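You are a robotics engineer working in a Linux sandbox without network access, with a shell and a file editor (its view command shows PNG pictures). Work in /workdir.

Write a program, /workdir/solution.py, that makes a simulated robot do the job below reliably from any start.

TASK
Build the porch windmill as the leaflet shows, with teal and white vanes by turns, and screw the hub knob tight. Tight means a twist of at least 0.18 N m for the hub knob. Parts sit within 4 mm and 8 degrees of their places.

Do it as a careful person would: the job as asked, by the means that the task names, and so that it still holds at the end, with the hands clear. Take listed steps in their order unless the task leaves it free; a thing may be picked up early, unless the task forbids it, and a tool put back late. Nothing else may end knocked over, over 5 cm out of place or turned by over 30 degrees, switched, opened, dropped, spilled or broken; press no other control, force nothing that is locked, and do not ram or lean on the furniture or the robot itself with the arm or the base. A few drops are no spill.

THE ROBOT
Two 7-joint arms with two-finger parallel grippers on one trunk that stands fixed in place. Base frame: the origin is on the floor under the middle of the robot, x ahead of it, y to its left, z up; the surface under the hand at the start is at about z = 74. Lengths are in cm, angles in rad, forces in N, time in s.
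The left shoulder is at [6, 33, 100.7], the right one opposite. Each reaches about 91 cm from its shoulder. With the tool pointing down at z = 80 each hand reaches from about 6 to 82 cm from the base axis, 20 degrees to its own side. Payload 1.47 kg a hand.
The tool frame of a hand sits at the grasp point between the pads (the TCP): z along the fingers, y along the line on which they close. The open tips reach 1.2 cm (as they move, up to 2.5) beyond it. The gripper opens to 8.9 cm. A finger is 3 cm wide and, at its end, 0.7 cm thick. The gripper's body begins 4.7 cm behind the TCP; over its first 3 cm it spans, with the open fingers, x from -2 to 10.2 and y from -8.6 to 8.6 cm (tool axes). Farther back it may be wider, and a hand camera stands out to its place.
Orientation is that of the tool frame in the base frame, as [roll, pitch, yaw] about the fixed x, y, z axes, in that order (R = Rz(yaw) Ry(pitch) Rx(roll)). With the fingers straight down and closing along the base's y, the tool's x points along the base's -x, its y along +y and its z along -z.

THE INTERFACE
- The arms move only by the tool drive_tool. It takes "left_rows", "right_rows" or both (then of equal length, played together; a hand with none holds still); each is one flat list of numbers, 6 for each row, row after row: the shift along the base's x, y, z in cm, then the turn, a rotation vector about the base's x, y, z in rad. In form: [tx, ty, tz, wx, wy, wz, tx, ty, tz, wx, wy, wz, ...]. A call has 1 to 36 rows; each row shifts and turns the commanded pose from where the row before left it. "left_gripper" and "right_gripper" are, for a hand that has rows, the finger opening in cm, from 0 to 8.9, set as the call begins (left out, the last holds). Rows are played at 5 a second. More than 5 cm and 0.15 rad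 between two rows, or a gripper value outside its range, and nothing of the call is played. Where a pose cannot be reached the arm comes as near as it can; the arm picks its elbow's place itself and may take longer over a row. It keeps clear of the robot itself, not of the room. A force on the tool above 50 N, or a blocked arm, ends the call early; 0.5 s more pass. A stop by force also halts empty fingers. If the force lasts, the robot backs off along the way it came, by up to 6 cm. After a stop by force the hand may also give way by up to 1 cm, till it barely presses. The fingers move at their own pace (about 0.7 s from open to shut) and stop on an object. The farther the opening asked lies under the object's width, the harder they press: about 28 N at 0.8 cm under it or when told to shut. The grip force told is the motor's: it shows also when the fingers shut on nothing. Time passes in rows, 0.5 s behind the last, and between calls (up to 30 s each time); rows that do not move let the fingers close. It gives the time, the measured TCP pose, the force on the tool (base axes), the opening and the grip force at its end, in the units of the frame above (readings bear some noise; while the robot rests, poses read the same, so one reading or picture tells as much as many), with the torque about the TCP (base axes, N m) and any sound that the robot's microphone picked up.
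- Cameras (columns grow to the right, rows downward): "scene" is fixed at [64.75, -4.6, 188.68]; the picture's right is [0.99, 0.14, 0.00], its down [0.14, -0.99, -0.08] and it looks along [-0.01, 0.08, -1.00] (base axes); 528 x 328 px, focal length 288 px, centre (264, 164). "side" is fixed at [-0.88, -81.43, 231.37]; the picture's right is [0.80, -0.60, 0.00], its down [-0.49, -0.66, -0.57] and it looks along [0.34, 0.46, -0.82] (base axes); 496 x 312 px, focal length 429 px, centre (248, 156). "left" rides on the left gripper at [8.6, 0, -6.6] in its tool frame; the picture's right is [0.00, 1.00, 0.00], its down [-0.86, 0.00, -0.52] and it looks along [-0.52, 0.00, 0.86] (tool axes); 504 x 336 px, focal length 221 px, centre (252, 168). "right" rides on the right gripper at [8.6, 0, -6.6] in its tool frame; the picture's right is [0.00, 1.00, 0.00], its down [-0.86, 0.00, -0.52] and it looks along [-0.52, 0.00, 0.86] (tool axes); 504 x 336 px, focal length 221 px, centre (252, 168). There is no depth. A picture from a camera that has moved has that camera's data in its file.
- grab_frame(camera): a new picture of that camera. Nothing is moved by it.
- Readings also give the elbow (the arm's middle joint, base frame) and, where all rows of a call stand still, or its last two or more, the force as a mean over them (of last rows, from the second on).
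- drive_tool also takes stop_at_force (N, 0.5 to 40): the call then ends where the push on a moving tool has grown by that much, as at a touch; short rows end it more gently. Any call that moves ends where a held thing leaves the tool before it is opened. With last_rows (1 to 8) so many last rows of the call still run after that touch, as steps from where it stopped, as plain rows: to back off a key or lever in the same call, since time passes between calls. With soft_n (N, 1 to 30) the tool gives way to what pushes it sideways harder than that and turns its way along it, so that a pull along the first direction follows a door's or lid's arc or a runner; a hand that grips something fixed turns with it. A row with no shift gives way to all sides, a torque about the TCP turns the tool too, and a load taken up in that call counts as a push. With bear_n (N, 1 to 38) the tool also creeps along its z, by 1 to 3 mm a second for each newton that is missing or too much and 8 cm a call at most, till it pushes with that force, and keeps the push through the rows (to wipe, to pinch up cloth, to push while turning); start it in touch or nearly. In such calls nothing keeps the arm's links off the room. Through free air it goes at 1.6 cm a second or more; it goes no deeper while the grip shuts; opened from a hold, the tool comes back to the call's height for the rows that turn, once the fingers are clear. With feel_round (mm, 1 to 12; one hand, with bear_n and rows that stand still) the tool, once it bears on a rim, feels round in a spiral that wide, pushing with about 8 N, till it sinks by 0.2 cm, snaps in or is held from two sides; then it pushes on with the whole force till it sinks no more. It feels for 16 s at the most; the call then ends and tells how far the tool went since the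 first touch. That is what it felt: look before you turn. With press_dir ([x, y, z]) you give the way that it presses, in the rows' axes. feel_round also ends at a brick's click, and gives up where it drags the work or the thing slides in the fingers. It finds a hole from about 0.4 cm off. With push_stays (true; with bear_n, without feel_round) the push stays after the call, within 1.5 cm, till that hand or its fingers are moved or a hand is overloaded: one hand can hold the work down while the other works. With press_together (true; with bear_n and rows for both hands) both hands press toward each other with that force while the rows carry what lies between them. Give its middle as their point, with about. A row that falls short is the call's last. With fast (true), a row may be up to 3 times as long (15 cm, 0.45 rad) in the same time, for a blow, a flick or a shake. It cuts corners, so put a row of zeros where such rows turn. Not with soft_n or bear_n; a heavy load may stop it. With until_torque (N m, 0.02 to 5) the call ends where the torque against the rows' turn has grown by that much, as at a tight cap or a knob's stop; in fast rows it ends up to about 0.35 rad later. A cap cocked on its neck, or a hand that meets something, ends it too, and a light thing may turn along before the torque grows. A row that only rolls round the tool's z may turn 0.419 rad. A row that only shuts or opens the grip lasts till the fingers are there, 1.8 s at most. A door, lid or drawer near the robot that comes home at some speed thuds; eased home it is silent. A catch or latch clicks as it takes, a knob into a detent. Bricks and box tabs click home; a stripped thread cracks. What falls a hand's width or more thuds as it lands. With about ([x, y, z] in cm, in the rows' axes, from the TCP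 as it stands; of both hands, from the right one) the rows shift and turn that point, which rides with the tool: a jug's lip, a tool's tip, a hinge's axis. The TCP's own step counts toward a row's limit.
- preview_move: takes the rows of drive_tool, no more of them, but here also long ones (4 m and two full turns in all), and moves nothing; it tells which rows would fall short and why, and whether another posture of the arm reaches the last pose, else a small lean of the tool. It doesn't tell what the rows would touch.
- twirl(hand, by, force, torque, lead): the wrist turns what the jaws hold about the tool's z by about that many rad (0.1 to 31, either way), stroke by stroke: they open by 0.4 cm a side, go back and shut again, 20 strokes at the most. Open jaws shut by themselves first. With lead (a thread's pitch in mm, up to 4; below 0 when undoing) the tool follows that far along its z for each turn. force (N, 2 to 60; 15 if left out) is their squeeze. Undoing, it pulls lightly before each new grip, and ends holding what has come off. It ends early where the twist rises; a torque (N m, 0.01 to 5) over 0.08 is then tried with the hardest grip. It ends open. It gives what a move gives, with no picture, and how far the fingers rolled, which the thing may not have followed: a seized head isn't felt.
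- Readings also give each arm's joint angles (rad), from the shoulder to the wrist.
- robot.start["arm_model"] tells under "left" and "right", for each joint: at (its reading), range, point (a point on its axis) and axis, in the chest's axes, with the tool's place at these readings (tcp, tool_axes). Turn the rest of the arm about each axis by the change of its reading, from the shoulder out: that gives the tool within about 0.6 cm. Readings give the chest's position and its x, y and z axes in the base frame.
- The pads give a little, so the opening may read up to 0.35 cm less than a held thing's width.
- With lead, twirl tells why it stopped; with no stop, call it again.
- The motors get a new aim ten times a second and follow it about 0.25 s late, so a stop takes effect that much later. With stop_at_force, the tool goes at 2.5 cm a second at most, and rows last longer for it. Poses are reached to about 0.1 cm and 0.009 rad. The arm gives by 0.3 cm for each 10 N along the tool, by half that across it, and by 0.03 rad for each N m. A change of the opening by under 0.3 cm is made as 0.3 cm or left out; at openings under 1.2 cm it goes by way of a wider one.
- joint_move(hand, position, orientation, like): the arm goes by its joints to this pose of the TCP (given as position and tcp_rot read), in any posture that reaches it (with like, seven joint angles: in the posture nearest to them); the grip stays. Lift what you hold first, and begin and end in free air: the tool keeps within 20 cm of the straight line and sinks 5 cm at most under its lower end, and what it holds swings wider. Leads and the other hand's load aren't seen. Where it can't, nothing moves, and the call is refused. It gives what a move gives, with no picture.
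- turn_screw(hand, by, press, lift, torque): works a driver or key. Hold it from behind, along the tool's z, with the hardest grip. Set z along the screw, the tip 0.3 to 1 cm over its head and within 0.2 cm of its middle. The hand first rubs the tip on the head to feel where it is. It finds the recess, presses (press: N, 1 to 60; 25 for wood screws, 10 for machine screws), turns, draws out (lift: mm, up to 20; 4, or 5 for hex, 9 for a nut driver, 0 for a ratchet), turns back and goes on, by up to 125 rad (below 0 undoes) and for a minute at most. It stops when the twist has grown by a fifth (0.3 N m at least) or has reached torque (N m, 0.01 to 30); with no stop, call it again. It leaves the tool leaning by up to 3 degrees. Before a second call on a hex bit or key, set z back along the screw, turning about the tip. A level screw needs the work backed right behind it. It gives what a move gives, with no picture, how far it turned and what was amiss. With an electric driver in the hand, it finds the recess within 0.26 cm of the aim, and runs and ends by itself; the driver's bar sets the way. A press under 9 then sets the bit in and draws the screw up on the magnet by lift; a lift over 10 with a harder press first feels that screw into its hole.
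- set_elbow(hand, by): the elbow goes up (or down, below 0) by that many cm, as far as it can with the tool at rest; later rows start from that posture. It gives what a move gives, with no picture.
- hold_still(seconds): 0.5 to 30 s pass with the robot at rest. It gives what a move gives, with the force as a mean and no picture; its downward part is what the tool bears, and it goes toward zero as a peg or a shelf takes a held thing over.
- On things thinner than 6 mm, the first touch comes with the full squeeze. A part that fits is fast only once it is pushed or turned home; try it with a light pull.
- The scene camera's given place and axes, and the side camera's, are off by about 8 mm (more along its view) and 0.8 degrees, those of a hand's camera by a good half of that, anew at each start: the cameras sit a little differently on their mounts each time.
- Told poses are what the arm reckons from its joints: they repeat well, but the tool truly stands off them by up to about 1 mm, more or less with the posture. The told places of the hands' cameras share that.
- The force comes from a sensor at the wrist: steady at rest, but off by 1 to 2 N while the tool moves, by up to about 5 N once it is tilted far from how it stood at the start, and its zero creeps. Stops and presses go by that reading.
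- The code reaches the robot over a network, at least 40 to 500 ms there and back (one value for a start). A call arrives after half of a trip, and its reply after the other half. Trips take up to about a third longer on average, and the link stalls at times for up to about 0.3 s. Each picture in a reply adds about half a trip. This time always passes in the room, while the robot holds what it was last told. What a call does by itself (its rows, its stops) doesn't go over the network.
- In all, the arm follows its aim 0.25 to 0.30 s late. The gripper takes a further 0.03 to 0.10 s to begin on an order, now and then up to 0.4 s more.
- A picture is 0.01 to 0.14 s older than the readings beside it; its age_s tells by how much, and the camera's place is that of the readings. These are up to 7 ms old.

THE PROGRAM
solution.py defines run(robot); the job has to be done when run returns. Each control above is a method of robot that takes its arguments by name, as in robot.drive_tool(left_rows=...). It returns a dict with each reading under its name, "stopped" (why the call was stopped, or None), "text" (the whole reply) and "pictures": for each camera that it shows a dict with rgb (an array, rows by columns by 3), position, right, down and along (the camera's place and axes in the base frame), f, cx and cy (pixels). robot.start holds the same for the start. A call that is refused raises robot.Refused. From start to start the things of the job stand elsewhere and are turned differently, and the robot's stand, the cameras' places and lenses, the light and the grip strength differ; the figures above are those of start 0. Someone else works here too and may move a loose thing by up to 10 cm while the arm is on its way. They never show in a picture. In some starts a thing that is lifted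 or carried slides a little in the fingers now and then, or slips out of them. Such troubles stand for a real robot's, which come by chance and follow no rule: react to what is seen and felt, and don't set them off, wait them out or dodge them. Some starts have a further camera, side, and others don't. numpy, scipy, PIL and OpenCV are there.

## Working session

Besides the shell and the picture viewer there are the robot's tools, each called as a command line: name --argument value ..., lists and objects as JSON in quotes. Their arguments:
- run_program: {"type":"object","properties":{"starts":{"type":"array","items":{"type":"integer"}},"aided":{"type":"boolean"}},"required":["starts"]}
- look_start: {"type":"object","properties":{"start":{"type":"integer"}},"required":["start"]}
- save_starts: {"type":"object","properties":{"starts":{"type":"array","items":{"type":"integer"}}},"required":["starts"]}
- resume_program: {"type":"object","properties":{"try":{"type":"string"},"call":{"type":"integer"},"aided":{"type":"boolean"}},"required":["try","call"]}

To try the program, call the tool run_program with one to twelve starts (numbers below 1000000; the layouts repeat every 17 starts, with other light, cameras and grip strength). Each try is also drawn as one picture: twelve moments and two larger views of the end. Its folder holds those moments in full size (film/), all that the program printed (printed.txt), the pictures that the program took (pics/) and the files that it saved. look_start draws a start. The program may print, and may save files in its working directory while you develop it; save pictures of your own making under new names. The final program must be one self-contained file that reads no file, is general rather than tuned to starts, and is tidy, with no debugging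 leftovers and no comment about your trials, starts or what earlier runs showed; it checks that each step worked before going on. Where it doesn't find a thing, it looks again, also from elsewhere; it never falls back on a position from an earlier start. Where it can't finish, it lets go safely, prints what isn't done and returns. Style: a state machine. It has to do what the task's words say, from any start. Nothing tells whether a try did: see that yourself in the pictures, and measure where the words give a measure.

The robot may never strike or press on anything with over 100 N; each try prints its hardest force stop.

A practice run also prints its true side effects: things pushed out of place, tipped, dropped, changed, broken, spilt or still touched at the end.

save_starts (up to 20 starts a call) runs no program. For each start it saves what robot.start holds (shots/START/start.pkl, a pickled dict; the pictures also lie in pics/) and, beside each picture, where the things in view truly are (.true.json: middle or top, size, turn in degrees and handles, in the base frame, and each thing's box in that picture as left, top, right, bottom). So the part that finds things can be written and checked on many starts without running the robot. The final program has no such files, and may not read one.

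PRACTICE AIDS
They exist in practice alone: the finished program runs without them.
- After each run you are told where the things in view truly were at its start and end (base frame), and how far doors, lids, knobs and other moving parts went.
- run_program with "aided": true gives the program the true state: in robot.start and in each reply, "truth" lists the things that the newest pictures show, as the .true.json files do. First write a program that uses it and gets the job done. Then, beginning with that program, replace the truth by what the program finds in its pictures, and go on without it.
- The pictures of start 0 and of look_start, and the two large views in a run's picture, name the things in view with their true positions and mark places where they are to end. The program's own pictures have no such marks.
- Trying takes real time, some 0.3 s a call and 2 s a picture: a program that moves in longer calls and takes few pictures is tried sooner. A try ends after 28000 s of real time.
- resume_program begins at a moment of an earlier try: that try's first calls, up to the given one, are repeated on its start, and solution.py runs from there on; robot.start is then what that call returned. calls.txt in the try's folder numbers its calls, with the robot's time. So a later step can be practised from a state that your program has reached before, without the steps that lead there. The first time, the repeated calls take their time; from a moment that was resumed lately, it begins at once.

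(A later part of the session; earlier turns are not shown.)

```bash
cd /workdir && cat dev/d_kin.py dev/e_hand.py
```

```text
# ---------------------------------------------------------------- arms and hands

class Kinematics:
    """The joints of one arm: what it can reach, and in which posture."""

    def __init__(self, start, hand):
        model = start["arm_model"][hand]
        chest = squared_up(frame(np.array(start["chest axes"], float).T, start["chest position"]))
        self.at = np.array(model["at"])
        self.low, self.high = np.array(model["range"]).T
        self.points = carry(chest, model["point"])
        self.axes = unit(np.array(model["axis"]) @ chest[:3, :3].T)
        self.tool = chest @ squared_up(frame(np.array(model["tool_axes"]).T, model["tcp"]))
        self.shoulder = self.points[1]
        elbow, wrist = self.points[3], self.points[5]
        self.span = np.linalg.norm(elbow - self.shoulder) + np.linalg.norm(wrist - elbow)
        local = carry(inverse(self.tool), wrist)
        self.wrist_back, self.wrist_aside = -local[2], math.hypot(local[0], local[1])
        self.sense = math.copysign(1.0, self.axes[0][2])
        self.roll_sense = math.copysign(1.0, self.axes[6] @ self.tool[:3, 2])

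    def forward(self, joints):
        """The tool's pose, and a point and the direction of each joint's axis."""
        pose, points, axes = np.eye(4), [], []
        for point, axis, angle in zip(self.points, self.axes, joints - self.at):
            points.append(carry(pose, point))
            axes.append(pose[:3, :3] @ axis)
            rotation = turn(axis * angle)
            pose = pose @ frame(rotation, point - rotation @ point)
        return pose @ self.tool, np.array(points), np.array(axes)

    def spare_reach(self, pose):
        """How much farther the arm could stretch at this pose of the tool."""
        away = pose[:3, 3] - self.wrist_back * pose[:3, 2] - self.shoulder
        along = away @ pose[:3, 2]
        across = math.sqrt(max(away @ away - along * along, 0.0))
        return self.span - math.hypot(along, across - self.wrist_aside)

    def solve(self, pose, seed):
        """Joints that reach the pose with the elbow up and off their stops, or None."""
        joints = np.clip(seed, self.low + 0.1, self.high - 0.1)
        upright = np.array([0, 0, 1.0, 0, 0.5, 0, 0])
        for step in range(40):
            tool, points, axes = self.forward(joints)
            error = np.r_[(pose[:3, 3] - tool[:3, 3]) / 30, turn_vector(pose[:3, :3] @ tool[:3, :3].T)]
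            jacobian = np.vstack([np.cross(axes, tool[:3, 3] - points).T / 30, axes.T])
            over = joints - np.clip(joints, self.low + 0.2, self.high - 0.2)
            over[3] = min(joints[3] - 0.5, 0.0) + max(over[3], 0.0)
            weight = 1e-4 * (upright + 60.0 * (over != 0))
            pull = 1e-4 * (upright * joints + 60.0 * over)
            damping = 0.1 * (error @ error) + 2e-4
            change = np.linalg.solve(jacobian.T @ jacobian + np.diag(weight + damping), jacobian.T @ error - pull)
            joints = joints + change * min(1.0, 0.5 / (np.abs(change).max() + 1e-9))
            if np.abs(change).max() < 2e-3:
                break
        inside = np.all(joints > self.low + 0.04) and np.all(joints < self.high - 0.04)
        return joints if inside and np.abs(error).max() < 8e-3 else None

    def seed(self, pose):
        """Rough joints for a pose: the arm points toward it and the last joint makes up the turn."""
        away = pose[:3, 3] - self.wrist_back * pose[:3, 2] - self.shoulder
        joints = np.array([self.sense * math.atan2(away[1], away[0]), 0.4, 0, 1.6, 0, 1.1, 0])
        tool = self.forward(joints)[0]
        joints[6] = self.roll_sense * math.atan2(pose[:3, 0] @ tool[:3, 1], pose[:3, 0] @ tool[:3, 0])
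        return joints

    def rough_roll(self, pose):
        return self.roll_sense * self.seed(pose)[6]

    def passes(self, poses, joints):
        """Whether the arm gets through the poses from these joints without swinging its elbow far out."""
        for pose in poses:
            joints = self.solve(pose, joints) if self.spare_reach(pose) > 0.15 else None
            if joints is None or abs(joints[2]) > 1.25:
                return False
        return True

    def postures(self, pose):
        """The good postures for a pose; near the last joint's stop there is one on either side."""
        if self.spare_reach(pose) < 0.15:
            return []
        *seed, roll = self.seed(pose)
        rolls = [roll] + ([roll - math.copysign(2 * math.pi, roll)] if abs(roll) > 2.7 else [])
        found = [self.solve(pose, np.r_[seed, angle]) for angle in rolls]
        return sorted((joints for joints in found if joints is not None), key=lambda joints: abs(joints[2]))


class Setback(Exception):
    """A step did not go as planned; the job is taken up again from a fresh look."""


class Rig:
    """The robot, its newest readings, and the height at which its hands pass over everything."""

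    def __init__(self, robot):
        self.robot, self.readings = robot, robot.start
        self.height = BOARD_LEVEL + 17

    def call(self, control, **arguments):
        """Work a control; gives why it was stopped or refused, or None."""
        try:
            self.readings = getattr(self.robot, control)(**arguments)
        except self.robot.Refused as refusal:
            return f"{control} was refused: {refusal}"
        return self.readings["stopped"]


class Hand:
    """One arm with its gripper and camera. Its aim is the commanded pose, from which rows go on."""

    def __init__(self, rig, name):
        self.rig, self.name = rig, name
        self.kinematics = Kinematics(rig.robot.start, name)
        self.side = math.copysign(1.0, self.kinematics.shoulder[1])
        self.camera = Camera()
        self.aim = self.pose
        self.parked = False
        self.barred = []

    def reading(self, key):
        return np.array(self.rig.readings[f"{self.name}_{key}"], float)

    @property
    def pose(self):
        return frame(Rotation.from_euler("xyz", self.reading("tcp_rot")).as_matrix(), self.reading("position"))

    @property
    def opening(self):
        return float(self.reading("opening"))

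    @property
    def push(self):
        return float(self.reading("ft_force")[2])

    @property
    def twist(self):
        """The torque against a clockwise turn, seen from above."""
        return float(self.reading("wrist_torque")[2])

    @property
    def roll(self):
        """The last joint's angle, counted about the tool's z."""
        return self.kinematics.roll_sense * self.reading("joint angles")[6]

    def reaches(self, goal, *onward):
        """Whether the hand can travel to a goal, which it has not lately failed to do, and go on to further poses."""
        if any(self.rig.readings["time_s"] < until and alike(goal, pose, 3.0) for pose, until in self.barred):
            return False
        return (all(self.kinematics.spare_reach(pose) > 0.4 for pose in (goal, *onward))
                and all(self.kinematics.postures(pose) for pose in (goal, *onward, self.above(goal))))

    def look(self):
        picture = self.rig.robot.grab_frame(camera=self.name)["pictures"][self.name]
        return View(picture, self.camera, self.opening, self.reading("position"))

    def follow(self, poses, grip=None, **options):
        """Pass through poses, one a row; gives why the move was stopped, or None."""
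        if grip is not None:
            options[f"{self.name}_gripper"] = float(np.clip(grip, 0, WIDE_OPEN))
        for first in range(0, len(poses), 36):
            path = [self.aim, *poses[first:first + 36]]
            rows = [np.r_[b[:3, 3] - a[:3, 3], turn_vector(b[:3, :3] @ a[:3, :3].T)] for a, b in zip(path, path[1:])]
            stopped = self.rig.call("drive_tool", **{f"{self.name}_rows": np.ravel(rows).tolist()}, **options)
            self.aim = self.pose if stopped else path[-1]
            if stopped and "row's line" in stopped:
                way = unit(path[-1][:3, 3] - path[0][:3, 3])
                self.aim = shifted(path[-1], way * (way @ (self.aim[:3, 3] - path[-1][:3, 3])))
            if stopped:
                return stopped
        return None

    def glide(self, goal, step=4.0, rest=0, grip=None, **options):
        """Go straight to a pose and rest there for some rows; gives why the move was stopped, or None."""
        shift, spin = goal[:3, 3] - self.aim[:3, 3], turn_vector(goal[:3, :3] @ self.aim[:3, :3].T)
        count = max(1, math.ceil(max(np.linalg.norm(shift) / step, np.linalg.norm(spin) / 0.13)))
        poses = [frame(turn(part * spin) @ self.aim[:3, :3], self.aim[:3, 3] + part * shift)
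                 for part in np.arange(1, count + 1) / count]
        return self.follow(poses + [goal] * rest, grip, **options)

    def rise(self, by, **options):
        return self.glide(shifted(self.aim, by * Z), **options)

    def move_to_height(self, height, **options):
        return self.rise(height - self.aim[2, 3], **options)

    def home_in(self):
        """Correct the aim where the arm has come to rest beside it."""
        goal = self.aim
        for allowed in (0.035, 0.05, 0.07):
            off = (self.pose - goal)[:3, 3] * [1, 1, 0]
            if np.linalg.norm(off) > allowed:
                self.aim = shifted(goal, 0.8 * off)
                self.glide(goal, rest=1)

    def revolve(self, centre, angle, step, sink=0.0, **options):
        """Turn about an upright axis through the centre, anticlockwise from above."""
        count = math.ceil(abs(angle) / step)
        turns = [flat_pose(centre - part * sink * Z, part * angle) for part in np.arange(1, count + 1) / count]
        return self.follow([pose @ shifted(self.aim, -centre) for pose in turns], **options)

    def grip(self, opening):
        self.follow([self.aim] * 2, opening)

    def above(self, pose, under=0.0):
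        """The pose raised to the travel height or so far under it, and drawn inward if it is out of reach there."""
        pose = shifted(pose, max(0.0, self.rig.height - under - pose[2, 3]) * Z)
        inward = unit((self.kinematics.shoulder - pose[:3, 3]) * [1, 1, 0])
        for _ in range(60):
            if self.kinematics.spare_reach(pose) < 0.6:
                pose = shifted(pose, 0.25 * inward)
        return pose

    def swing(self, goal, final):
        """Go by the joints to a pose, in the posture from which the final pose is reached."""
        wanted = (self.kinematics.postures(final) or [np.zeros(7)])[0]
        postures = sorted(self.kinematics.postures(goal), key=lambda joints: np.abs(joints - wanted).max())
        like = {"like": postures[0].tolist()} if postures else {}
        stopped = self.rig.call("joint_move", hand=self.name, position=goal[:3, 3].tolist(), **like,
                                orientation=Rotation.from_matrix(goal[:3, :3]).as_euler("xyz").tolist())
        self.aim = self.pose if stopped else goal
        return stopped

    def travel(self, goal, grip=None, way=None):
        """Along a way, or else up to the travel height and across; then down to the goal, to rest there."""
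        self.parked = False
        if way:
            stopped = self.glide(way[0], 2.0) or self.follow(way[1:])
        else:
            stopped = self.aim[2, 3] < self.rig.height - 1 and self.glide(self.above(self.aim))
            stopped = stopped or self.swing(self.above(goal), goal)
        stopped = stopped or self.glide(goal, 3.0, 2, grip)
        miss = twist_between(goal, self.pose)
        if not stopped and (np.linalg.norm(miss[:3]) > 0.6 or np.linalg.norm(miss[3:]) > 0.04):
            stopped = "it fell short"
        if stopped:
            if "left the tool" not in stopped:
                self.barred.append((goal, self.rig.readings["time_s"] + 150))
            raise Setback(f"the {self.name} hand did not get to its goal: {stopped}")

    def park(self):
        if not self.parked:
            self.travel(frame(tool_axes(math.pi), [38, 52 * self.side, self.rig.height + 8]))
            self.parked = True
```

```bash
cd /workdir && cat dev/f_find.py dev/g_table.py
```

```text
# ---------------------------------------------------------------- finding things

CELL, MAP_CORNER, MAP_SIZE = 0.25, np.array([22.0, -84.0]), (328, 672)
FLAT = 1.5, 1.5, 0.05, 0.01, 0.01, 0.5
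SEATED = 0.1, 0.1, 0.06, 0.015, 0.015, 0.06
BACK_PLAY = 0.8, 0.8, 0.08, 0.001, 0.001, 0.1
VANE_PLAY, STUD_PLAY = (0.04, 0.04, 0.03, 0.02, 0.015, 0.035), (0.04, 0.04, 0.03, 0.004, 0.004, 0.1)


def cells_of(points):
    return (np.asarray(points)[..., :2] - MAP_CORNER) / CELL


def map_index(points):
    cells = np.clip(np.rint(cells_of(points)).astype(int), 0, np.array(MAP_SIZE) - 1)
    return cells[..., 1], cells[..., 0]


def map_at(image, points):
    return image[map_index(points)]


def paint(image, loops, value):
    cv2.fillPoly(image, [np.rint(16 * loop).astype(np.int32) for loop in loops], float(value), shift=4)


def grown(mask, by):
    size = 2 * round(by / CELL) + 1
    return cv2.dilate(mask, cv2.getStructuringElement(cv2.MORPH_ELLIPSE, (size, size)))


def from_above(views, colour, level):
    """A map of where the pictures show this colour at this height, and of where they show anything."""
    plane = np.array([[CELL, 0, MAP_CORNER[0]], [0, CELL, MAP_CORNER[1]], [0, 0, level], [0, 0, 1]])
    sums = 0.0
    for view in views:
        lens = np.array([[view.focal, 0, view.centre[0], 0], [0, view.focal, view.centre[1], 0], [0, 0, 1, 0]])
        layers = np.dstack([view.share(colour) * view.weights, view.weights])
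        sums = sums + cv2.warpPerspective(layers, lens @ inverse(view.pose) @ plane, MAP_SIZE,
                                          flags=cv2.INTER_LINEAR | cv2.WARP_INVERSE_MAP)
    return sums[..., 0] / (sums[..., 1] + 1e-9), sums[..., 1] > 0


class Kind:
    """A sort of part: its shape and colour, the turn after which it repeats, and the tilts it can rest in."""

    def __init__(self, name, shape, colour, period, middle, tilts=()):
        self.name, self.shape, self.colour, self.period = name, shape, colour, period
        self.middle = np.array(middle, float)
        self.size = np.linalg.norm(shape.corners - self.middle, axis=1).max()
        self.tilts = tilts
        self.loosely = 1.5, 1.5, 0.05 * self.size, 0.2, 0.2, 0.5

    def templates(self):
        """For each yaw, a filter that is high where the part's colour fills its outline and stops there."""
        half = round((self.size + 1.2) / CELL)
        templates = []
        for yaw in np.arange(0, max(self.period, 0.1) - 0.01, math.radians(9)):
            inside = np.zeros((2 * half + 1,) * 2, np.float32)
            for stuff, loops in self.shape.tops:
                if stuff != BEECH:
                    paint(inside, [spun((loop - self.middle)[:, :2], yaw) / CELL + half for loop in loops], 1)
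            around = grown(inside, 1.0) - grown(inside, 0.25)
            templates.append((yaw, inside / inside.sum() - around / around.sum()))
        return templates

    def sightings(self, views, ground_level, least=0.45, most=8):
        """The likeness, place and yaw of what looks most like this part in the pictures."""
        level = ground_level + self.middle[2]
        mask, seen = from_above(views, self.colour, level)
        left, top, width, height = cv2.boundingRect(seen.astype(np.uint8))
        mask = mask[top:top + height, left:left + width]
        scores = np.array([cv2.filter2D(mask, -1, kernel, borderType=cv2.BORDER_CONSTANT) for _, kernel in self.templates])
        best, which = scores.max(0), scores.argmax(0)
        for _ in range(most):
            _, score, _, (column, row) = cv2.minMaxLoc(best)
            if score < least:
                return
            spot = MAP_CORNER + CELL * np.array([left + column, top + row])
            yield score, np.r_[spot, level], self.templates[which[row, column]][0]
            cv2.circle(best, (column, row), round(3.0 / CELL), 0.0, -1)

    def match(self, pose, views, screens=()):
        return np.mean([agreement(self.shape, pose, views, screens, colour) for colour in (None, self.colour)])

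    def fit(self, guess, views, screens=(), reach=6):
        """Fit first to the colour's outline, which is hard to mistake, then to the exact edges."""
        rough = fit_pose(self.shape, guess, views, (reach, 0.7 * reach, 3, 3), screens, self.colour)
        return fit_pose(self.shape, guess, views, (2, 2, 2), screens, start=rough)


class Knob(Kind):
    """The knob's outline hardly tells which way up it lies, but its black bore does."""

    def match(self, pose, views, screens=()):
        bore, rim = (np.median([view.sample(view.rgb[..., 1], carry(pose, raised(arc(radius), 0))) for view in views])
                     for radius in (0.2, 0.62))
        evidence = 1.0 if pose[2, 2] > -0.8 else 1.45 if bore < 0.65 * rim else 0.5
        return evidence * super().match(pose, views, screens)


ROLLS = [turn(angle * X) for angle in (-0.4, 0.4, -0.7, 0.7, 2.8)]
SIDES = [turn(angle * heading(k * EIGHTH)) for angle in (0.97, 1.55) for k in range(8)]
SLOPES = [turn(0.3 * heading(2 * k * EIGHTH)) for k in range(4)]
STEEPS = [turn(0.9 * heading(k * EIGHTH)) @ turn(spin * Z) for spin in (0.0, 0.42, -0.42) for k in range(8)]
BACK = Kind("back", back_shape(), "wood", EIGHTH, (0, 0, 1.0))
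TEAL = Kind("teal vane", vane_shape(), "teal", 2 * math.pi, (7.9, 0, 1.55), ROLLS)
WHITE = Kind("white vane", TEAL.shape, "pale", 2 * math.pi, TEAL.middle, ROLLS)
HOOP = Kind("hoop", hoop_shape(), "dark", EIGHTH, (0, 0, 1.1), SLOPES)
DISC = Kind("disc", disc_shape(), "pale", 0.0, (0, 0, 0.9), SLOPES + STEEPS[:8])
STAR = Kind("star", star_shape(), "red", 0.4 * math.pi, (0, 0, 0.8), SLOPES + STEEPS)
KNOB = Knob("knob", knob_shape(), "dark", 0.0, (0, 0, 1.3), SIDES)
VANES = TEAL, WHITE
KINDS = *VANES, HOOP, DISC, STAR, KNOB
STEPS = [TEAL] * 4 + [WHITE] * 4 + [HOOP, DISC, STAR, KNOB]
SEAT_HEIGHTS = {HOOP: HUB_TOP, DISC: 5.0, STAR: 6.0, KNOB: STUD_TOP - 0.1}


class Part:
    def __init__(self, kind, pose, match=0.0):
        self.kind, self.pose, self.match = kind, pose, match

    @property
    def middle(self):
        return carry(self.pose, self.kind.middle)

    @property
    def lowest(self):
        return carry(self.pose, self.kind.shape.corners)[:, 2].min()

    @property
    def screen(self):
        return self.kind.shape, self.pose

    def coincides(self, other):
        return self.kind.colour == other.kind.colour and np.linalg.norm((self.middle - other.middle)[:2]) < 2.5

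    def repeats(self, other):
        return self.kind is other.kind and self.coincides(other)

    def emboss(self, heights):
        """Raise a map of heights to this part's top faces and edges."""
        for _, loops in self.kind.shape.tops:
            loops = [carry(self.pose, loop) for loop in loops]
            face = np.zeros(heights.shape, np.uint8)
            paint(face, [cells_of(loop) for loop in loops], 1)
            rows, columns = np.nonzero(face.view(bool))
            plane = np.linalg.lstsq(raised(cells_of(loops[0]), 1.0), loops[0][:, 2], rcond=None)[0]
            tops = np.minimum(plane[0] * columns + plane[1] * rows + plane[2], loops[0][:, 2].max())
            heights[rows, columns] = np.maximum(heights[rows, columns], tops)
        edges = carry(self.pose, self.kind.shape.edges[:, 0])
        np.maximum.at(heights, map_index(edges), edges[:, 2])


def resting(kind, spot, rotation, floor, eye):
    """The pose of a part that is seen toward a spot from the eye and lies on a map of heights."""
    pose = frame(rotation, spot - rotation @ kind.middle)
    corners = carry(pose, kind.shape.corners)
    rise = np.max(map_at(floor, corners) - corners[:, 2])
    return shifted(pose, rise * (eye - spot) / (eye - spot)[2])


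def identify(kind, spot, yaw, views, floors):
    """The pose in which a part of this kind, resting at this spot, best explains the pictures."""
    views = sorted(views, key=lambda view: -view.sample(view.weights, spot + 2.5 * raised(arc(1, count=8), 0)).mean())[:2]
    best = None
    level = [turn(math.pi * X), np.eye(3)] if kind is KNOB else [np.eye(3)]
    for tilt, spread in [(tilt, FLAT) for tilt in level] + [(tilt, kind.loosely) for tilt in [np.eye(3), *kind.tilts]]:
        poses = [resting(kind, spot, turn(yaw * Z) @ tilt, floor, views[0].pose[:3, 3]) for floor in floors]
        for pose in poses[:1] + [pose for pose in poses[1:] if pose[2, 3] > poses[0][2, 3] + 0.5]:
            pose = kind.fit(Guess(pose, spread, frame(None, carry(pose, kind.middle))), views)
            match = kind.match(pose, views) - (0.0 if spread is FLAT else 0.04 + 0.02 * tilt_of(pose))
            if best is None or match > best.match:
                best = Part(kind, pose, match)
            if best.match > 0.88:
                return best
    return best


def refine(part, views, floors):
    """A part measured anew with a further picture; on the windmill it may lie nearer or farther than it seemed."""
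    kind, views = part.kind, views[-3:]
    ray = part.middle - views[0].pose[:3, 3]
    aloft = part.lowest > map_at(floors[0], part.middle) + 0.3
    fits = []
    for lift in (0.0, -0.5, 0.5, -1.0, 1.0, -1.6, 1.6, -2.3) if aloft or part.match < 0.6 else (0.0,):
        start = Part(kind, shifted(part.pose, lift * ray / ray[2]))
        pose = kind.fit(Guess(start.pose, kind.loosely, frame(None, start.middle)), views, reach=8)
        fits.append(Part(kind, pose, kind.match(pose, views) - 0.04 - 0.02 * tilt_of(pose) - 0.03 * abs(lift)))
    best = max(fits, key=lambda fit: fit.match)
    return max(identify(kind, best.middle, yaw_of(best.pose), views, floors), best, key=lambda fit: fit.match)


def stands_still(pose, view):
    """Whether a picture shows the bare back at this pose, as nearly as the arms know their places."""
    seen = fit_pose(BACK.shape, Guess(pose, (0.1, 0.1, 0.1, 0.001, 0.001, 0.005)), [view], (3, 2, 2))
    return alike(pose, seen, 0.3) and agreement(BACK.shape, seen, [view]) > 0.6


def fit_assembly(expected, fitted, view, screens):
    """Fit the back and the parts on it together, each part within its play; gives the back's pose and the match."""
    def edges(reach, coloured):
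        parts = [Part(BACK, back)] + [Part(part.kind, back @ pose) for part, pose in zip(fitted, poses)]
        return [(part.pose, *view.edge_offsets(part.kind.shape, part.pose, reach,
                                               [other.screen for other in parts if other is not part] + screens,
                                               part.kind.colour if coloured else None)) for part in parts]

    back, poses = expected, [part.pose for part in fitted]
    stiffness = np.concatenate([BACK_PLAY] + [VANE_PLAY if part.kind in VANES else STUD_PLAY for part in fitted]) ** -2
    for reach, coloured in ((12, True), (8, True), (5, True), (3, True), (3, False), (2, False), (2, False)):
        found, blocks = edges(reach, coloured), []
        for index, (pose, points, slopes, _, _) in enumerate(found):
            blocks.append(np.zeros((len(points), len(stiffness))))
            blocks[-1][:, :6] = twist_rows(back, points, slopes)
            blocks[-1][:, 6 * index:6 * index + 6] = twist_rows(pose, points, slopes)
        offsets, strengths = (np.concatenate([row[k] for row in found]) for k in (3, 4))
        pull = [twist_between(back, expected)] + [twist_between(pose, part.pose) for part, pose in zip(fitted, poses)]
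        twists = robust_step(np.concatenate(blocks), offsets, strengths, reach, stiffness, np.concatenate(pull)).reshape(-1, 6)
        back, poses = twisted(back, twists[0]), [twisted(pose, twist) for pose, twist in zip(poses, twists[1:])]
    return flat_pose(back[:3, 3], yaw_of(back)), share_on_edges(edges(2, False), 0.8)


def locate_near(kind, seat, view, screens):
    """The pose and match of a part that was let go over its seat: home, hanging above it, or turned."""
    guesses = [Guess(seat, SEATED)]
    for lift in (0.0, 0.9, 2.0, 3.4) if kind is not KNOB else ():
        guesses.append(Guess(shifted(seat, lift * Z), kind.loosely))
    for part in (0.15, -0.15, 0.3, -0.3, 0.45, -0.45) if kind in (HOOP, STAR) else ():
        guesses.append(Guess(seat @ frame(turn(part * kind.period * Z)), SEATED))
    best = None
    for guess in guesses:
        pose = kind.fit(guess, [view], screens, 8)
        match = kind.match(pose, [view], screens) - (0.0 if best is None else 0.04)
        if best is None or match > best[1]:
            best = pose, match
        if best[1] > 0.8:
            break
    return best


def in_place(kind, miss, lenience=1.0):
    """Whether a part that is off its seat by this twist counts as seated."""
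    turned = abs(wrap(miss[5], kind.period)) if kind.period else 0.0
    errors = np.array([np.linalg.norm(miss[:2]), miss[2], np.linalg.norm(miss[3:5]), turned])
    return bool(np.all(errors < lenience * np.array([0.3, 0.25, 0.08, 0.09])))


class Table:
    """What lies where: the board, the clutter beside it, the windmill so far and the loose parts."""

    def __init__(self, views, back):
        self.back, self.level = back, back[2, 3]
        self.fitted, self.loose, self.mirages = [], [], []
        green, seen = from_above(views, "green", self.level)
        board = cv2.morphologyEx((green > 0.5).astype(np.uint8), cv2.MORPH_OPEN, np.ones((9, 9)))
        self.ground = np.full(green.shape, self.level - BOARD_THICKNESS, np.float32)
        corners = cv2.boxPoints(cv2.minAreaRect(cv2.findNonZero(board)))
        paint(self.ground, [corners], self.level)
        self.middle = MAP_CORNER + CELL * corners.mean(0)
        self.update(views)

        known = grown((self.heights() > self.level - 0.5).astype(np.uint8), 1.0)
        wood = from_above(views, "wood", self.level - BOARD_THICKNESS)[0] > 0.5
        strange = cv2.morphologyEx((seen & ~wood & (known == 0)).astype(np.uint8), cv2.MORPH_OPEN, np.ones((7, 7)))
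        strange = cv2.morphologyEx(strange, cv2.MORPH_CLOSE, np.ones((41, 41))) > known
        self.bare = seen & ~strange | (known > 0)
        to_bare = distances(~self.bare)
        self.clutter = self.ground + np.where(distances(~strange) < to_bare, np.minimum(2.5 * to_bare, 27), 0)

    @property
    def built(self):
        """The back and the parts on it, where they stand now."""
        return [Part(BACK, self.back)] + [Part(part.kind, self.back @ part.pose) for part in self.fitted]

    @property
    def missing(self):
        """The kinds of the parts still to be fitted, in the leaflet's order."""
        steps = list(STEPS)
        for part in self.fitted:
            steps.remove(part.kind)
        return steps

    @property
    def screens(self):
        return [part.screen for part in self.built]

    @property
    def floors(self):
        """What a loose part may lie on."""
        return self.ground, self.heights([])

    def heights(self, parts=None):
        heights = self.ground.copy()
        for part in self.built + (self.loose if parts is None else parts):
            part.emboss(heights)
        return heights

    def update(self, views):
        """Replace what is known of the loose parts wherever the pictures show the table plainly."""
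        def plain(kind, middle, least):
            ring = middle + raised(arc(min(kind.size, 5.0), count=12), 0)
            return any(np.mean(view.sample(view.weights, ring) > least) > 0.8 for view in views)

        def candidates(kind, lift, least, most):
            for likeness, spot, yaw in kind.sightings(views, self.level + lift, least, most):
                glimpse = Part(kind, frame(None, spot - kind.middle))
                if plain(kind, spot, 0.002) and not any(map(glimpse.repeats, self.built)):
                    part = identify(kind, spot, yaw, views, floors)
                    if part.match > 0.7 or not any(map(part.repeats, self.mirages)):
                        yield likeness, part

        floors, missing = self.floors, collections.Counter(self.missing)
        found = [part for kind in missing for likeness, part in candidates(kind, 0.0, 0.45, 8) if likeness * part.match > 0.36]
        self.loose = [part for part in self.loose if not plain(part.kind, part.middle, 0.05)]
        for part in sorted(found, key=lambda part: -part.match):
            if not any(part.coincides(other) for other in self.loose + self.built):
                self.loose.append(part)
        for part in sorted(self.loose, key=lambda part: part.match):
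            if part.match < 0.7 and len(self.lying(part.kind)) > missing[part.kind]:
                self.loose.remove(part)

        # A part that is not accounted for may have fallen on the windmill, where its outline is less clear.
        for kind in missing:
            if len(self.lying(kind)) < missing[kind]:
                faint = [part for lift in (0.0, 3.0) for _, part in candidates(kind, lift, 0.2, 5)
                         if part.match > 0.5 and not any(map(part.repeats, self.loose + self.built))]
                self.loose += sorted(faint, key=lambda part: -part.match)[:1]

    def lying(self, kind):
        return [part for part in self.loose if part.kind is kind]

    def measure(self, view, screens=()):
        """Measure again where the windmill stands, looking further if it was moved; tells whether it is seen."""
        for expected in self.whereabouts(view):
            back, match = fit_assembly(expected, self.fitted, view, list(screens))
            note("back", tw(self.back, back), match)  # dev
            if match > 0.55:
                self.back = back
                return True
        return False

    def shows_in_place(self, view):
        """For each part on the back, how well the picture shows it there."""
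        built = self.built
        return [part.kind.match(part.kind.fit(Guess(part.pose, STUD_PLAY), [view], others, 3), [view], others)
                for part in built[1:] for others in [[other.screen for other in built if other is not part]]]

    def whereabouts(self, view):
        """Where the back was last, and then wherever the picture hints at it or at a teal vane on it."""
        def standing(spot, yaw, period):
            return flat_pose([*spot[:2], self.level], yaw_of(self.back) + wrap(yaw - yaw_of(self.back), period))

        yield standing(self.back[:3, 3], yaw_of(self.back), EIGHTH)
        for _, spot, yaw in TEAL.sightings([view], self.level + WHEEL_TOP, 0.3) if self.fitted else ():
            yield standing(spot - (KEYHOLE_RADIUS + TEAL.middle[0]) * heading(yaw), yaw, 2 * EIGHTH)
        for _, spot, yaw in BACK.sightings([view], self.level, 0.1, 2):
            yield standing(spot, yaw, EIGHTH)

    def in_the_way(self, part):
        """Whether a part lies within the round that the windmill takes up."""
        return np.linalg.norm(carry(inverse(self.back) @ part.pose, part.kind.shape.corners)[:, :2], axis=1).min() < SWEEP

    def way_to_room(self, hands, margin):
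        """The shift that brings the windmill within a hand's reach and a margin clear of all else, if it is not."""
        taken = self.clutter - self.ground
        for part in self.loose:
            part.emboss(taken)
        room, hub = distances(taken < 1.5), self.back[:3, 3]

        def remoteness(spot):
            return min(np.linalg.norm((hand.kinematics.shoulder - spot)[:2]) for hand in hands)

        if map_at(room, hub) < SWEEP + margin or remoteness(hub) > 70.0:
            least = min(map_at(room, hub) - 0.3, SWEEP if self.fitted else BACK.size)
            steps = np.arange(-12, 12.1, 0.5)
            ways = [np.array([x, y, 0]) for x in steps for y in steps]
            for way in sorted(ways, key=lambda way: np.linalg.norm((hub + way)[:2] - self.middle)):
                rooms = map_at(room, hub + np.linspace(0, 1, 12)[:, None] * way)
                if rooms[-1] > SWEEP + max(margin, 0.0) + 0.6 and rooms.min() > least and remoteness(hub + way) < 69.0:
                    return way
        return 0 * X

    def way_out(self, part):
        """The shortest level shift that brings a part out from under whatever overhangs it."""
        tops = grown(np.where(self.heights() > self.level + 0.1, self.heights(), 0), 0.3)
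        points = carry(part.pose, part.kind.shape.edges[::4, 0])
        shifts = [0 * X] + [length * heading(k * EIGHTH / 2) for length in np.arange(0.5, 6, 0.5) for k in range(16)]
        covered = [np.sum(map_at(tops, points + shift) > points[:, 2] + 0.3) for shift in shifts]
        return shifts[np.argmin(covered)]

    def seats(self, kind):
        """The poses on the back in which a part of this kind would be in its place."""
        if kind in VANES:
            keyholes = [flat_pose(KEYHOLE_RADIUS * heading(k * EIGHTH) + WHEEL_TOP * Z, k * EIGHTH)
                        for k in range(VANES.index(kind), 8, 2)]
            return [seat for seat in keyholes if not any(np.allclose(seat, part.pose) for part in self.fitted)]
        return [flat_pose(SEAT_HEIGHTS[kind] * Z, yaw) for yaw in np.arange(0, 6.28, kind.period or EIGHTH / 2)]

    def nearest_seat(self, part):
        """The free seat that a part is nearest to, and the twist by which it is off that seat."""
        misses = [(seat, twist_between(self.back @ seat, part.pose)) for seat in self.seats(part.kind)]
        return min(misses, key=lambda option: np.linalg.norm(option[1][[0, 1, 5]]))


def distances(mask):
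    """For each cell of a mask, how far off the nearest cell outside it lies."""
    return CELL * cv2.distanceTransform(mask.astype(np.uint8), cv2.DIST_L2, 5)


class Relief:
    """The tops of everything near a place, against which poses of the gripper are tried."""

    def __init__(self, table, heights, centre):
        steps = np.r_[np.arange(-33, -12, 1.5), np.arange(-12, 12, CELL), np.arange(12, 34, 1.5)]
        grid = np.stack(np.meshgrid(centre[0] + steps, centre[1] + steps), -1).reshape(-1, 2)
        stud = table.back[:3, 3] + raised(arc(0.6, count=8), STUD_TOP)
        on_stud = np.linalg.norm((centre - table.back[:3, 3])[:2]) < 0.8
        self.hard = np.r_[np.c_[grid, map_at(heights, grid)], stud[:0] if on_stud else stud]
        clutter = np.c_[grid, map_at(table.clutter, grid)]
        self.soft = clutter[clutter[:, 2] > table.level][::3]

    @staticmethod
    def headroom(points, tool, opening, width):
        """How much farther along its z the gripper could go, while it shuts from the opening to the width."""
        x, y, z = carry(inverse(tool), points).T
        tip, side, y = finger_length(width), opening / 2, np.abs(y)
        front = [(-1.7, 1.7, side + 0.8, tip), (-0.9, 0.9, side + 1.5, tip - 1.0), (-2.0, 2.0, side + 2.4, tip - 4.5),
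                 (-2.2, 2.2, side + 4.3, -4.6), (-2.2, 10.4, 4.5, -4.6), (-5.0, 5.0, 6.5, -7.7)]
        return min(z[(x > near) & (x < far) & (y < half)].min(initial=99.0) - end for near, far, half, end in front)

    def room(self, tool, opening, width):
        """The headroom over hard things, and how deep the gripper might get into the clutter."""
        return self.headroom(self.hard, tool, opening, width), max(0.0, -self.headroom(self.soft, tool, opening, width))
```

```bash
cd /workdir && cat dev/h_plan.py
```

```text
# ---------------------------------------------------------------- planning

Grasp = collections.namedtuple("Grasp", "cost tool width")
Pick = collections.namedtuple("Pick", "cost hand tool width opening")
APPROACH, DETOUR = 6.0, 8.0
WOUND_BACK = -2.2


def pinch(grip_frame, width, lean, tips):
    """The tool closing along a frame's y, with the middle of its finger tips at a place in that frame."""
    axes = tool_axes(0.0, lean)
    return grip_frame @ frame(axes, np.array(tips) - finger_length(width) * axes[:, 2])


def shank_grasps(pose):
    """High on a vane's shank, so that its root can enter the hub; less rolled than a rolled vane if need be.

    A vane that lies on its face is best taken leaning far over its root, to be stood on its tip and tipped over.
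    """
    roll, face_down = wrap(math.atan2(pose[2, 1], pose[2, 2]), math.pi), pose[2, 2] < 0
    upright = pose @ frame(turn(math.pi * X), 1.66 * Z) if face_down else pose
    for back in (0.0, 0.33, 0.66, 1.0) if abs(roll) > 0.1 else (0.0,):
        width = 1.27 * math.cos(back * roll) + 1.2 * abs(math.sin(back * roll))
        shank, cost = upright @ frame(turn(-back * roll * X), 0.83 * Z), 8 * abs(back * roll)
        for rank, z in enumerate((0.6, 0.9, 1.2) if face_down else ()):
            yield Grasp(cost + rank, pinch(shank @ flat_pose((4.3, 0, 0), math.pi), width, -0.96, (0, 0, z)), width)
        for lean in np.radians([0, 5, -5, 10, -10, 20, -20, 30, -30]):
            x, corner = 2.55 + 1.3 * min(math.tan(lean), 0.0), FINGER_HALF * abs(math.sin(lean))
            high = 0.8 + max(math.sin(lean), 0.0) if abs(lean) < 0.2 else 0.8
            for rank, z in enumerate([0.45, 0.7] if back else [high, 0.7 + corner, 1.02 + corner]):
                for side, spin in enumerate((math.pi, 0.0)):
                    tips = 0, 0, max(z, 0.2 + corner) - 0.83
                    tool = pinch(shank @ flat_pose((x, 0, 0), spin), width, lean * math.cos(spin), tips)
                    yield Grasp(cost + rank + 6 * abs(lean) + 1.5 * side + DETOUR * face_down, tool, width)


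def freeing_grasps(pose):
    """Across a vane anywhere along it, which serves only to get it out of a tight place."""
    for x, swing, roll, spin in itertools.product((-0.6, 0.8, 2.3, 5.8, 7.8, 9.8, 11.6), (0, 0.25, -0.25),
                                                  (0, 0.3, -0.3), (0, math.pi)):
        grip_frame = frame(turn((yaw_of(pose) + swing + spin) * Z) @ turn(roll * X), carry(pose, (x, 0, 0.83)))
        points = carry(inverse(grip_frame) @ pose, TEAL.shape.edges[:, 0])
        _, y, z = points[np.abs(points[:, 0]) < PAD_HALF].T
        top = min(z[np.abs(y - side) < 0.15].max() for side in (y.min(), y.max()))
        tool = pinch(grip_frame, np.ptp(y), 0.0, (0, (y.min() + y.max()) / 2, top - 0.5))
        yield Grasp(DETOUR + 6 + 4 * abs(swing) + 2 * abs(roll), tool, np.ptp(y))


def rim_grasps(pose, spins, width, low, middle=(0, 0, 0), leans=(0, 7, 14, 21, 28), cost=0.0):
    """Across a flat part, with the lowest corners of the fingers at a height; leaning, close to those corners."""
    for spin in spins:
        for lean in np.radians(sorted({sign * lean for lean in leans for sign in (1, -1)})):
            overlap = np.clip(0.35 / max(abs(math.tan(lean)), 1e-3), 0.75, FINGER_HALF)
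            tips = np.sign(lean) * (FINGER_HALF * math.cos(lean) - overlap), 0, low + FINGER_HALF * abs(math.sin(lean))
            grip_frame = pose @ flat_pose((0, 0, 0), spin[0]) @ flat_pose(middle, spin[1])
            yield Grasp(cost + 6 * abs(lean), pinch(grip_frame, width, lean, tips), width)


def awkwardness(tool, axis):
    """A cost for how far a part's axis is off the tool's; the tool can lean farther with its camera uppermost."""
    angle = math.acos(np.clip(-tool[:3, 2] @ axis, -1, 1))
    return 4 * angle + (3.0 if angle > 0.6 and tool[:3, 0] @ axis < 0 else 0.0)


def knob_grasps(pose):
    """By the head, or by the collar if that is uppermost; closing level, and as nearly along its axis as may be."""
    axis = pose[:3, 2] if tilt_of(pose) > 0.2 else Z
    if abs(axis[2]) > 0.95:
        yaws = np.arange(24) * math.pi / 12
    else:
        yaws = math.atan2(axis[1], axis[0]) + np.array([0, math.pi])
    depths = [(0.7, 2.64), (0.45, 2.64), (0.22, 2.64), (-0.1, 2.64)] + [(-0.75, 1.6)] * int(axis[2] < -0.95)
    for yaw, lean, (beyond, width) in itertools.product(yaws, np.radians([0, 10, -10, 20, -20, 30, -30, 38, -38]), depths):
        if width > 2 or not lean:
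            tips = beyond * tool_axes(0.0, lean)[:, 2]
            tool = pinch(flat_pose(carry(pose, KNOB.middle), yaw), width, lean, tips)
            yield Grasp(awkwardness(tool, axis) + (0.7 - beyond) * (4 if axis[2] > 0 else 1), tool, width)


def grasps(part):
    if part.kind in VANES:
        return [*shank_grasps(part.pose), *freeing_grasps(part.pose)]
    if part.kind is KNOB:
        return knob_grasps(part.pose)
    if part.kind is STAR:
        spins = [(k * STAR.period, flip) for k in range(5) for flip in (math.pi / 2, -math.pi / 2)]
        across = [(spin, flip + math.pi / 2) for spin, flip in spins]
        return [*rim_grasps(part.pose, spins, 5.12, 0.2, (0.37, 0, 0), (0, 6)),
                *rim_grasps(part.pose, across, 5.57, 0.2, (0.9, 0, 0), cost=1.5)]
    if part.kind is DISC:
        return rim_grasps(part.pose, [(k * math.pi / 12, 0.0) for k in range(24)], 5.8, 0.2)
    flats = [((k + 0.5) * EIGHTH, 0.0) for k in range(8)]
    return rim_grasps(part.pose, flats, 3.33, 1.42) if tilt_of(part.pose) < 1 else []


def finger_tips(hold, width):
    """Points along the ends of the fingers, in the frame of the part that they hold."""
    tips = [[x, side * (width / 2 + 0.35), finger_length(width)] for x in np.linspace(-1.6, 1.6, 9) for side in (1, -1)]
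    return carry(inverse(hold), tips)


def entry_depth(hold):
    """How deep a vane held this way enters its keyhole before the fingers meet the hub."""
    tips = finger_tips(hold, 1.27)
    return min(1.1, tips[tips[:, 0] < HUB_RADIUS - KEYHOLE_RADIUS + 0.15, 2].min(initial=9.0) - 0.12)


def can_fit(kind, hold, width):
    """Whether a part that is held this way can be put in its place."""
    grasp, tips = inverse(hold), finger_tips(hold, width)
    lean = math.acos(np.clip(-grasp[2, 2], -1, 1))
    if kind in VANES:
        return lean < 0.3 and abs(grasp[2, 1]) < 0.1 and entry_depth(hold) > 0.4 and 1.2 < tips[:, 0].mean() < 3.2
    if kind is KNOB:
        return lean < 0.09 and np.linalg.norm(hold[:2, 3]) < 0.25 and tips[:, 2].min() > 0.25
    return lean < 0.6 and tips[:, 2].min() > (0.03 if kind is STAR else -0.7)


def hovering(kind, seat):
    """A pose straight above the seat and clear of the stud."""
    return shifted(seat, (STUD_TOP + (1.0 if kind in VANES else 0.8) - seat[2, 3]) * Z)


def nudge(count):
    """Ever wider small shifts, with slight tilts that bring the arm's joints onto other steps."""
    return frame(turn(0.003 * min(count, 1) * heading(1.7 * count)), 0.04 * math.sqrt(count) * heading(2.4 * count))


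def choose_seat(table, hand, kind, hold, width):
    """The seat that the hand reaches best with a part held this way, or None."""
    if not can_fit(kind, hold, width):
        return None
    options = []
    for seat in table.seats(kind):
        hover, tool = (table.back @ pose @ inverse(hold) for pose in (hovering(kind, seat), seat))
        if min(hand.kinematics.spare_reach(hover), hand.kinematics.spare_reach(tool)) > 0.5:
            options.append((hand.kinematics.rough_roll(hover), seat, hover, tool))
    wanted = WOUND_BACK if kind is KNOB else hand.roll / 2
    for roll, seat, hover, tool in sorted(options, key=lambda option: abs(option[0] - wanted)):
        if hand.reaches(hover, tool):
            return seat
    return None


def backed_off(tool, by=APPROACH):
    return shifted(tool, -by * tool[:3, 2])


def strain(hand, tool):
    """A small cost for a pose that is far from the hand's shoulder or near the end of its wrist's roll."""
    roll = abs(hand.kinematics.rough_roll(tool))
    return 0.005 * np.linalg.norm(hand.kinematics.shoulder - tool[:3, 3]) + 0.03 * roll + max(0.0, roll - 2.4)


def choose_pick(table, hands, part, avoid=(), near=None):
    """The best way to pick a part up, near a pose if one is given; a detour by way of a free spot costs more."""
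    relief = Relief(table, table.heights([other for other in table.loose if other is not part]), part.middle)
    options = []
    for grasp in grasps(part):
        if grasp.tool[2, 2] > -0.5 or near is not None and not alike(grasp.tool, near, 2.5):
            continue
        poses = backed_off(grasp.tool), grasp.tool, shifted(grasp.tool, 3 * Z)
        able = [(hand, strain(hand, grasp.tool)) for hand in hands
                if all(hand.kinematics.spare_reach(pose) > 0.5 for pose in poses)]
        for narrow, slack in enumerate((1.6, 0.7)) if able else ():
            headroom, brush = relief.room(grasp.tool, grasp.width + slack, grasp.width)
            if headroom > -0.25:
                cost = grasp.cost + narrow + 0.7 * brush + 40 * max(0.0, 0.05 - headroom)
                cost += 4 * sum(alike(grasp.tool, failed, 0.8) for failed in avoid)
                options += [(Pick(cost + extra + DETOUR * detour, hand, grasp.tool, grasp.width, grasp.width + slack), detour, poses)
                            for hand, extra in able for detour in (False, True)]
    for pick, detour, poses in sorted(options, key=lambda option: option[0].cost):
        hold = inverse(pick.tool) @ part.pose
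        if (detour or choose_seat(table, pick.hand, part.kind, hold, pick.width) is not None) and pick.hand.reaches(*poses):
            return pick
    return None


def low_way(table, hand, goal, load):
    """Poses that take the gripper and a load straight to a goal, low over what lies between; or None."""
    tops = np.maximum(table.heights(), table.clutter).clip(table.level + 2.5, None)
    paint(tops, [cells_of(arc(BACK.size, centre=table.back[:2, 3]))], table.level + STUD_TOP)
    tops = grown(tops, 2.0)
    points = np.r_[load, raised(box(-2.2, 10.4, -6, 6), -4.6), raised(box(-1.7, 1.7, -4, 4), 2.0)]
    start, shift = hand.aim, (goal - hand.aim)[:3, 3]
    short = wrap(math.atan2(goal[1, 1], goal[0, 1]) - math.atan2(start[1, 1], start[0, 1]))
    for spin in (short, short - math.copysign(2 * math.pi, short)):
        tilt = turn_vector((turn(spin * Z) @ start[:3, :3]).T @ goal[:3, :3])
        steps = np.arange(2 + int(max(np.linalg.norm(shift) / 2.5, (abs(spin) + np.linalg.norm(tilt)) / 0.13)))
        poses = [frame(turn(part * spin * Z) @ start[:3, :3] @ turn(part * tilt), (start[:3, 3] + part * shift) * [1, 1, 0])
                 for part in steps / steps[-1]]
        needed = [1.5 + np.max(map_at(tops, passing) - passing[:, 2]) for passing in (carry(pose, points) for pose in poses)]
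        heights = np.max(needed - 2.0 * (np.abs(steps[:, None] - steps) - 2).clip(0), 1)
        way = [shifted(pose, height * Z) for pose, height in zip(poses, heights)]
        if heights.max() < hand.rig.height + 3 and hand.kinematics.passes(way, hand.reading("joint angles")):
            return way
        note("no way", heights.max(), spin, start[:3, 3], goal[:3, 3], hand.roll)  # dev
    return None


def choose_drag(table, hands, way):
    """How to hold the windmill, by its stud or else by the star, all along a way."""
    spins = [(k * EIGHTH, 0.0) for k in range(8)]
    top = table.built[-1]
    holds = grasps(top) if top.kind is STAR else rim_grasps(table.back, spins, 0.8, STUD_TOP - 1.4)
    picks = [Pick(grasp.cost + strain(hand, grasp.tool), hand, grasp.tool, grasp.width, grasp.width + 2.5)
             for grasp in holds for hand in hands]
    for pick in sorted(picks, key=lambda pick: pick.cost):
        if pick.hand.reaches(backed_off(pick.tool), pick.tool, shifted(pick.tool, way), backed_off(shifted(pick.tool, way))):
            return pick
    raise Setback("no hand reaches the windmill")


def righting(kind, hold, width):
    """How to hold the tool so that the part stands as nearly upright as it can, with little way to fall."""
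    up = tool_axes(0.0) @ hold[:3, 2]
    if kind in VANES and up[2] < -0.72:
        up = -up
    axis = unit(np.cross(up, Z)) if up[2] > -0.95 else Y
    for most in (1.0, 0.9, 0.8, 0.65, 0.5, 0.3, 0.0):
        tool = frame(turn(axis * min(math.acos(np.clip(up[2], -1, 1)), most)) @ tool_axes(0.0))
        floor = Part(kind, tool @ hold).lowest
        steps = np.arange(-14, 14, CELL)
        plane = raised(np.stack(np.meshgrid(steps, steps), -1).reshape(-1, 2), floor)
        fall = max(0.0, 0.05 - Relief.headroom(plane, tool, width + 1.0, width)) * -tool[2, 2]
        if fall < 0.6:
            break
    middle = carry(tool @ hold, kind.middle)
    return shifted(tool, [-middle[0], -middle[1], fall - floor])


def let_fall(kind, pose):
    """A part as it will lie when it is let go in this pose: a vane tips over onto its nearer face."""
    if kind in VANES and abs(pose[2, 2]) < 0.8:
        up, corners = pose[:3, 2] * np.sign(pose[2, 2]), carry(pose, kind.shape.corners)
        foot = corners[corners[:, 2].argmin()]
        pose = frame(turn(math.acos(up[2]) * unit(np.cross(up, Z))), foot) @ shifted(pose, -foot)
        pose = shifted(pose, (foot[2] - Part(kind, pose).lowest) * Z)
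    return Part(kind, pose)


def choose_stage(table, hands, hand, kind, hold, width):
    """Where the tool sets its part down: on a free, flat spot from which the part can be taken to a seat."""
    heights, stance = table.heights(), righting(kind, hold, width)
    levels = table.level, table.level - BOARD_THICKNESS
    free = np.max([distances((np.abs(heights - level) < 0.01) & table.bare) for level in levels], 0)
    free[distances(table.ground < table.level - 0.1) > 14] = 0
    for centre in (table.back[:2, 3], table.middle):
        paint(free, [cells_of(arc(SWEEP + 0.5, centre=centre))], 0)
    spots = MAP_CORNER + 6 * CELL * np.argwhere(free[::6, ::6].T > 3.5)
    remoteness = np.max([np.linalg.norm(spots - each.kinematics.shoulder[:2], axis=1) for each in hands], 0)
    lying = let_fall(kind, stance @ hold).pose
    outline = np.concatenate([carry(pose, kind.shape.edges[::8, 0]) for pose in (stance @ hold, lying)])
    usable = []
    costs = np.maximum(remoteness, 62) + 0.15 * np.linalg.norm(spots - hand.aim[:2, 3], axis=1)
    for spot in spots[np.argsort(costs - 1.5 * np.minimum(map_at(free, spots), kind.size + 3))]:
        relief = None
        for yaw in np.arange(12) * math.pi / 6:
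            place = flat_pose([*spot, map_at(table.ground, spot)], yaw)
            tool = place @ stance
            if map_at(free, carry(place, outline)).min() < 1.2 or hand.kinematics.spare_reach(shifted(tool, 5 * Z)) < 0.5:
                continue
            relief = relief or Relief(table, heights, place[:3, 3])
            headroom, brush = relief.room(tool, width + 1.0, width)
            if headroom > -0.1 and brush == 0 and hand.reaches(shifted(tool, 4 * Z), tool):
                usable.append(tool)
                again = choose_pick(table, hands, Part(kind, place @ lying))
                if again and again.cost < 4 + 1.2 * DETOUR * (lying[2, 2] < 0) or kind is KNOB and tilt_of(lying) > 0.4:
                    return tool
                if len(usable) == 16:
                    return usable[0]
    return usable[0] if usable else None
```

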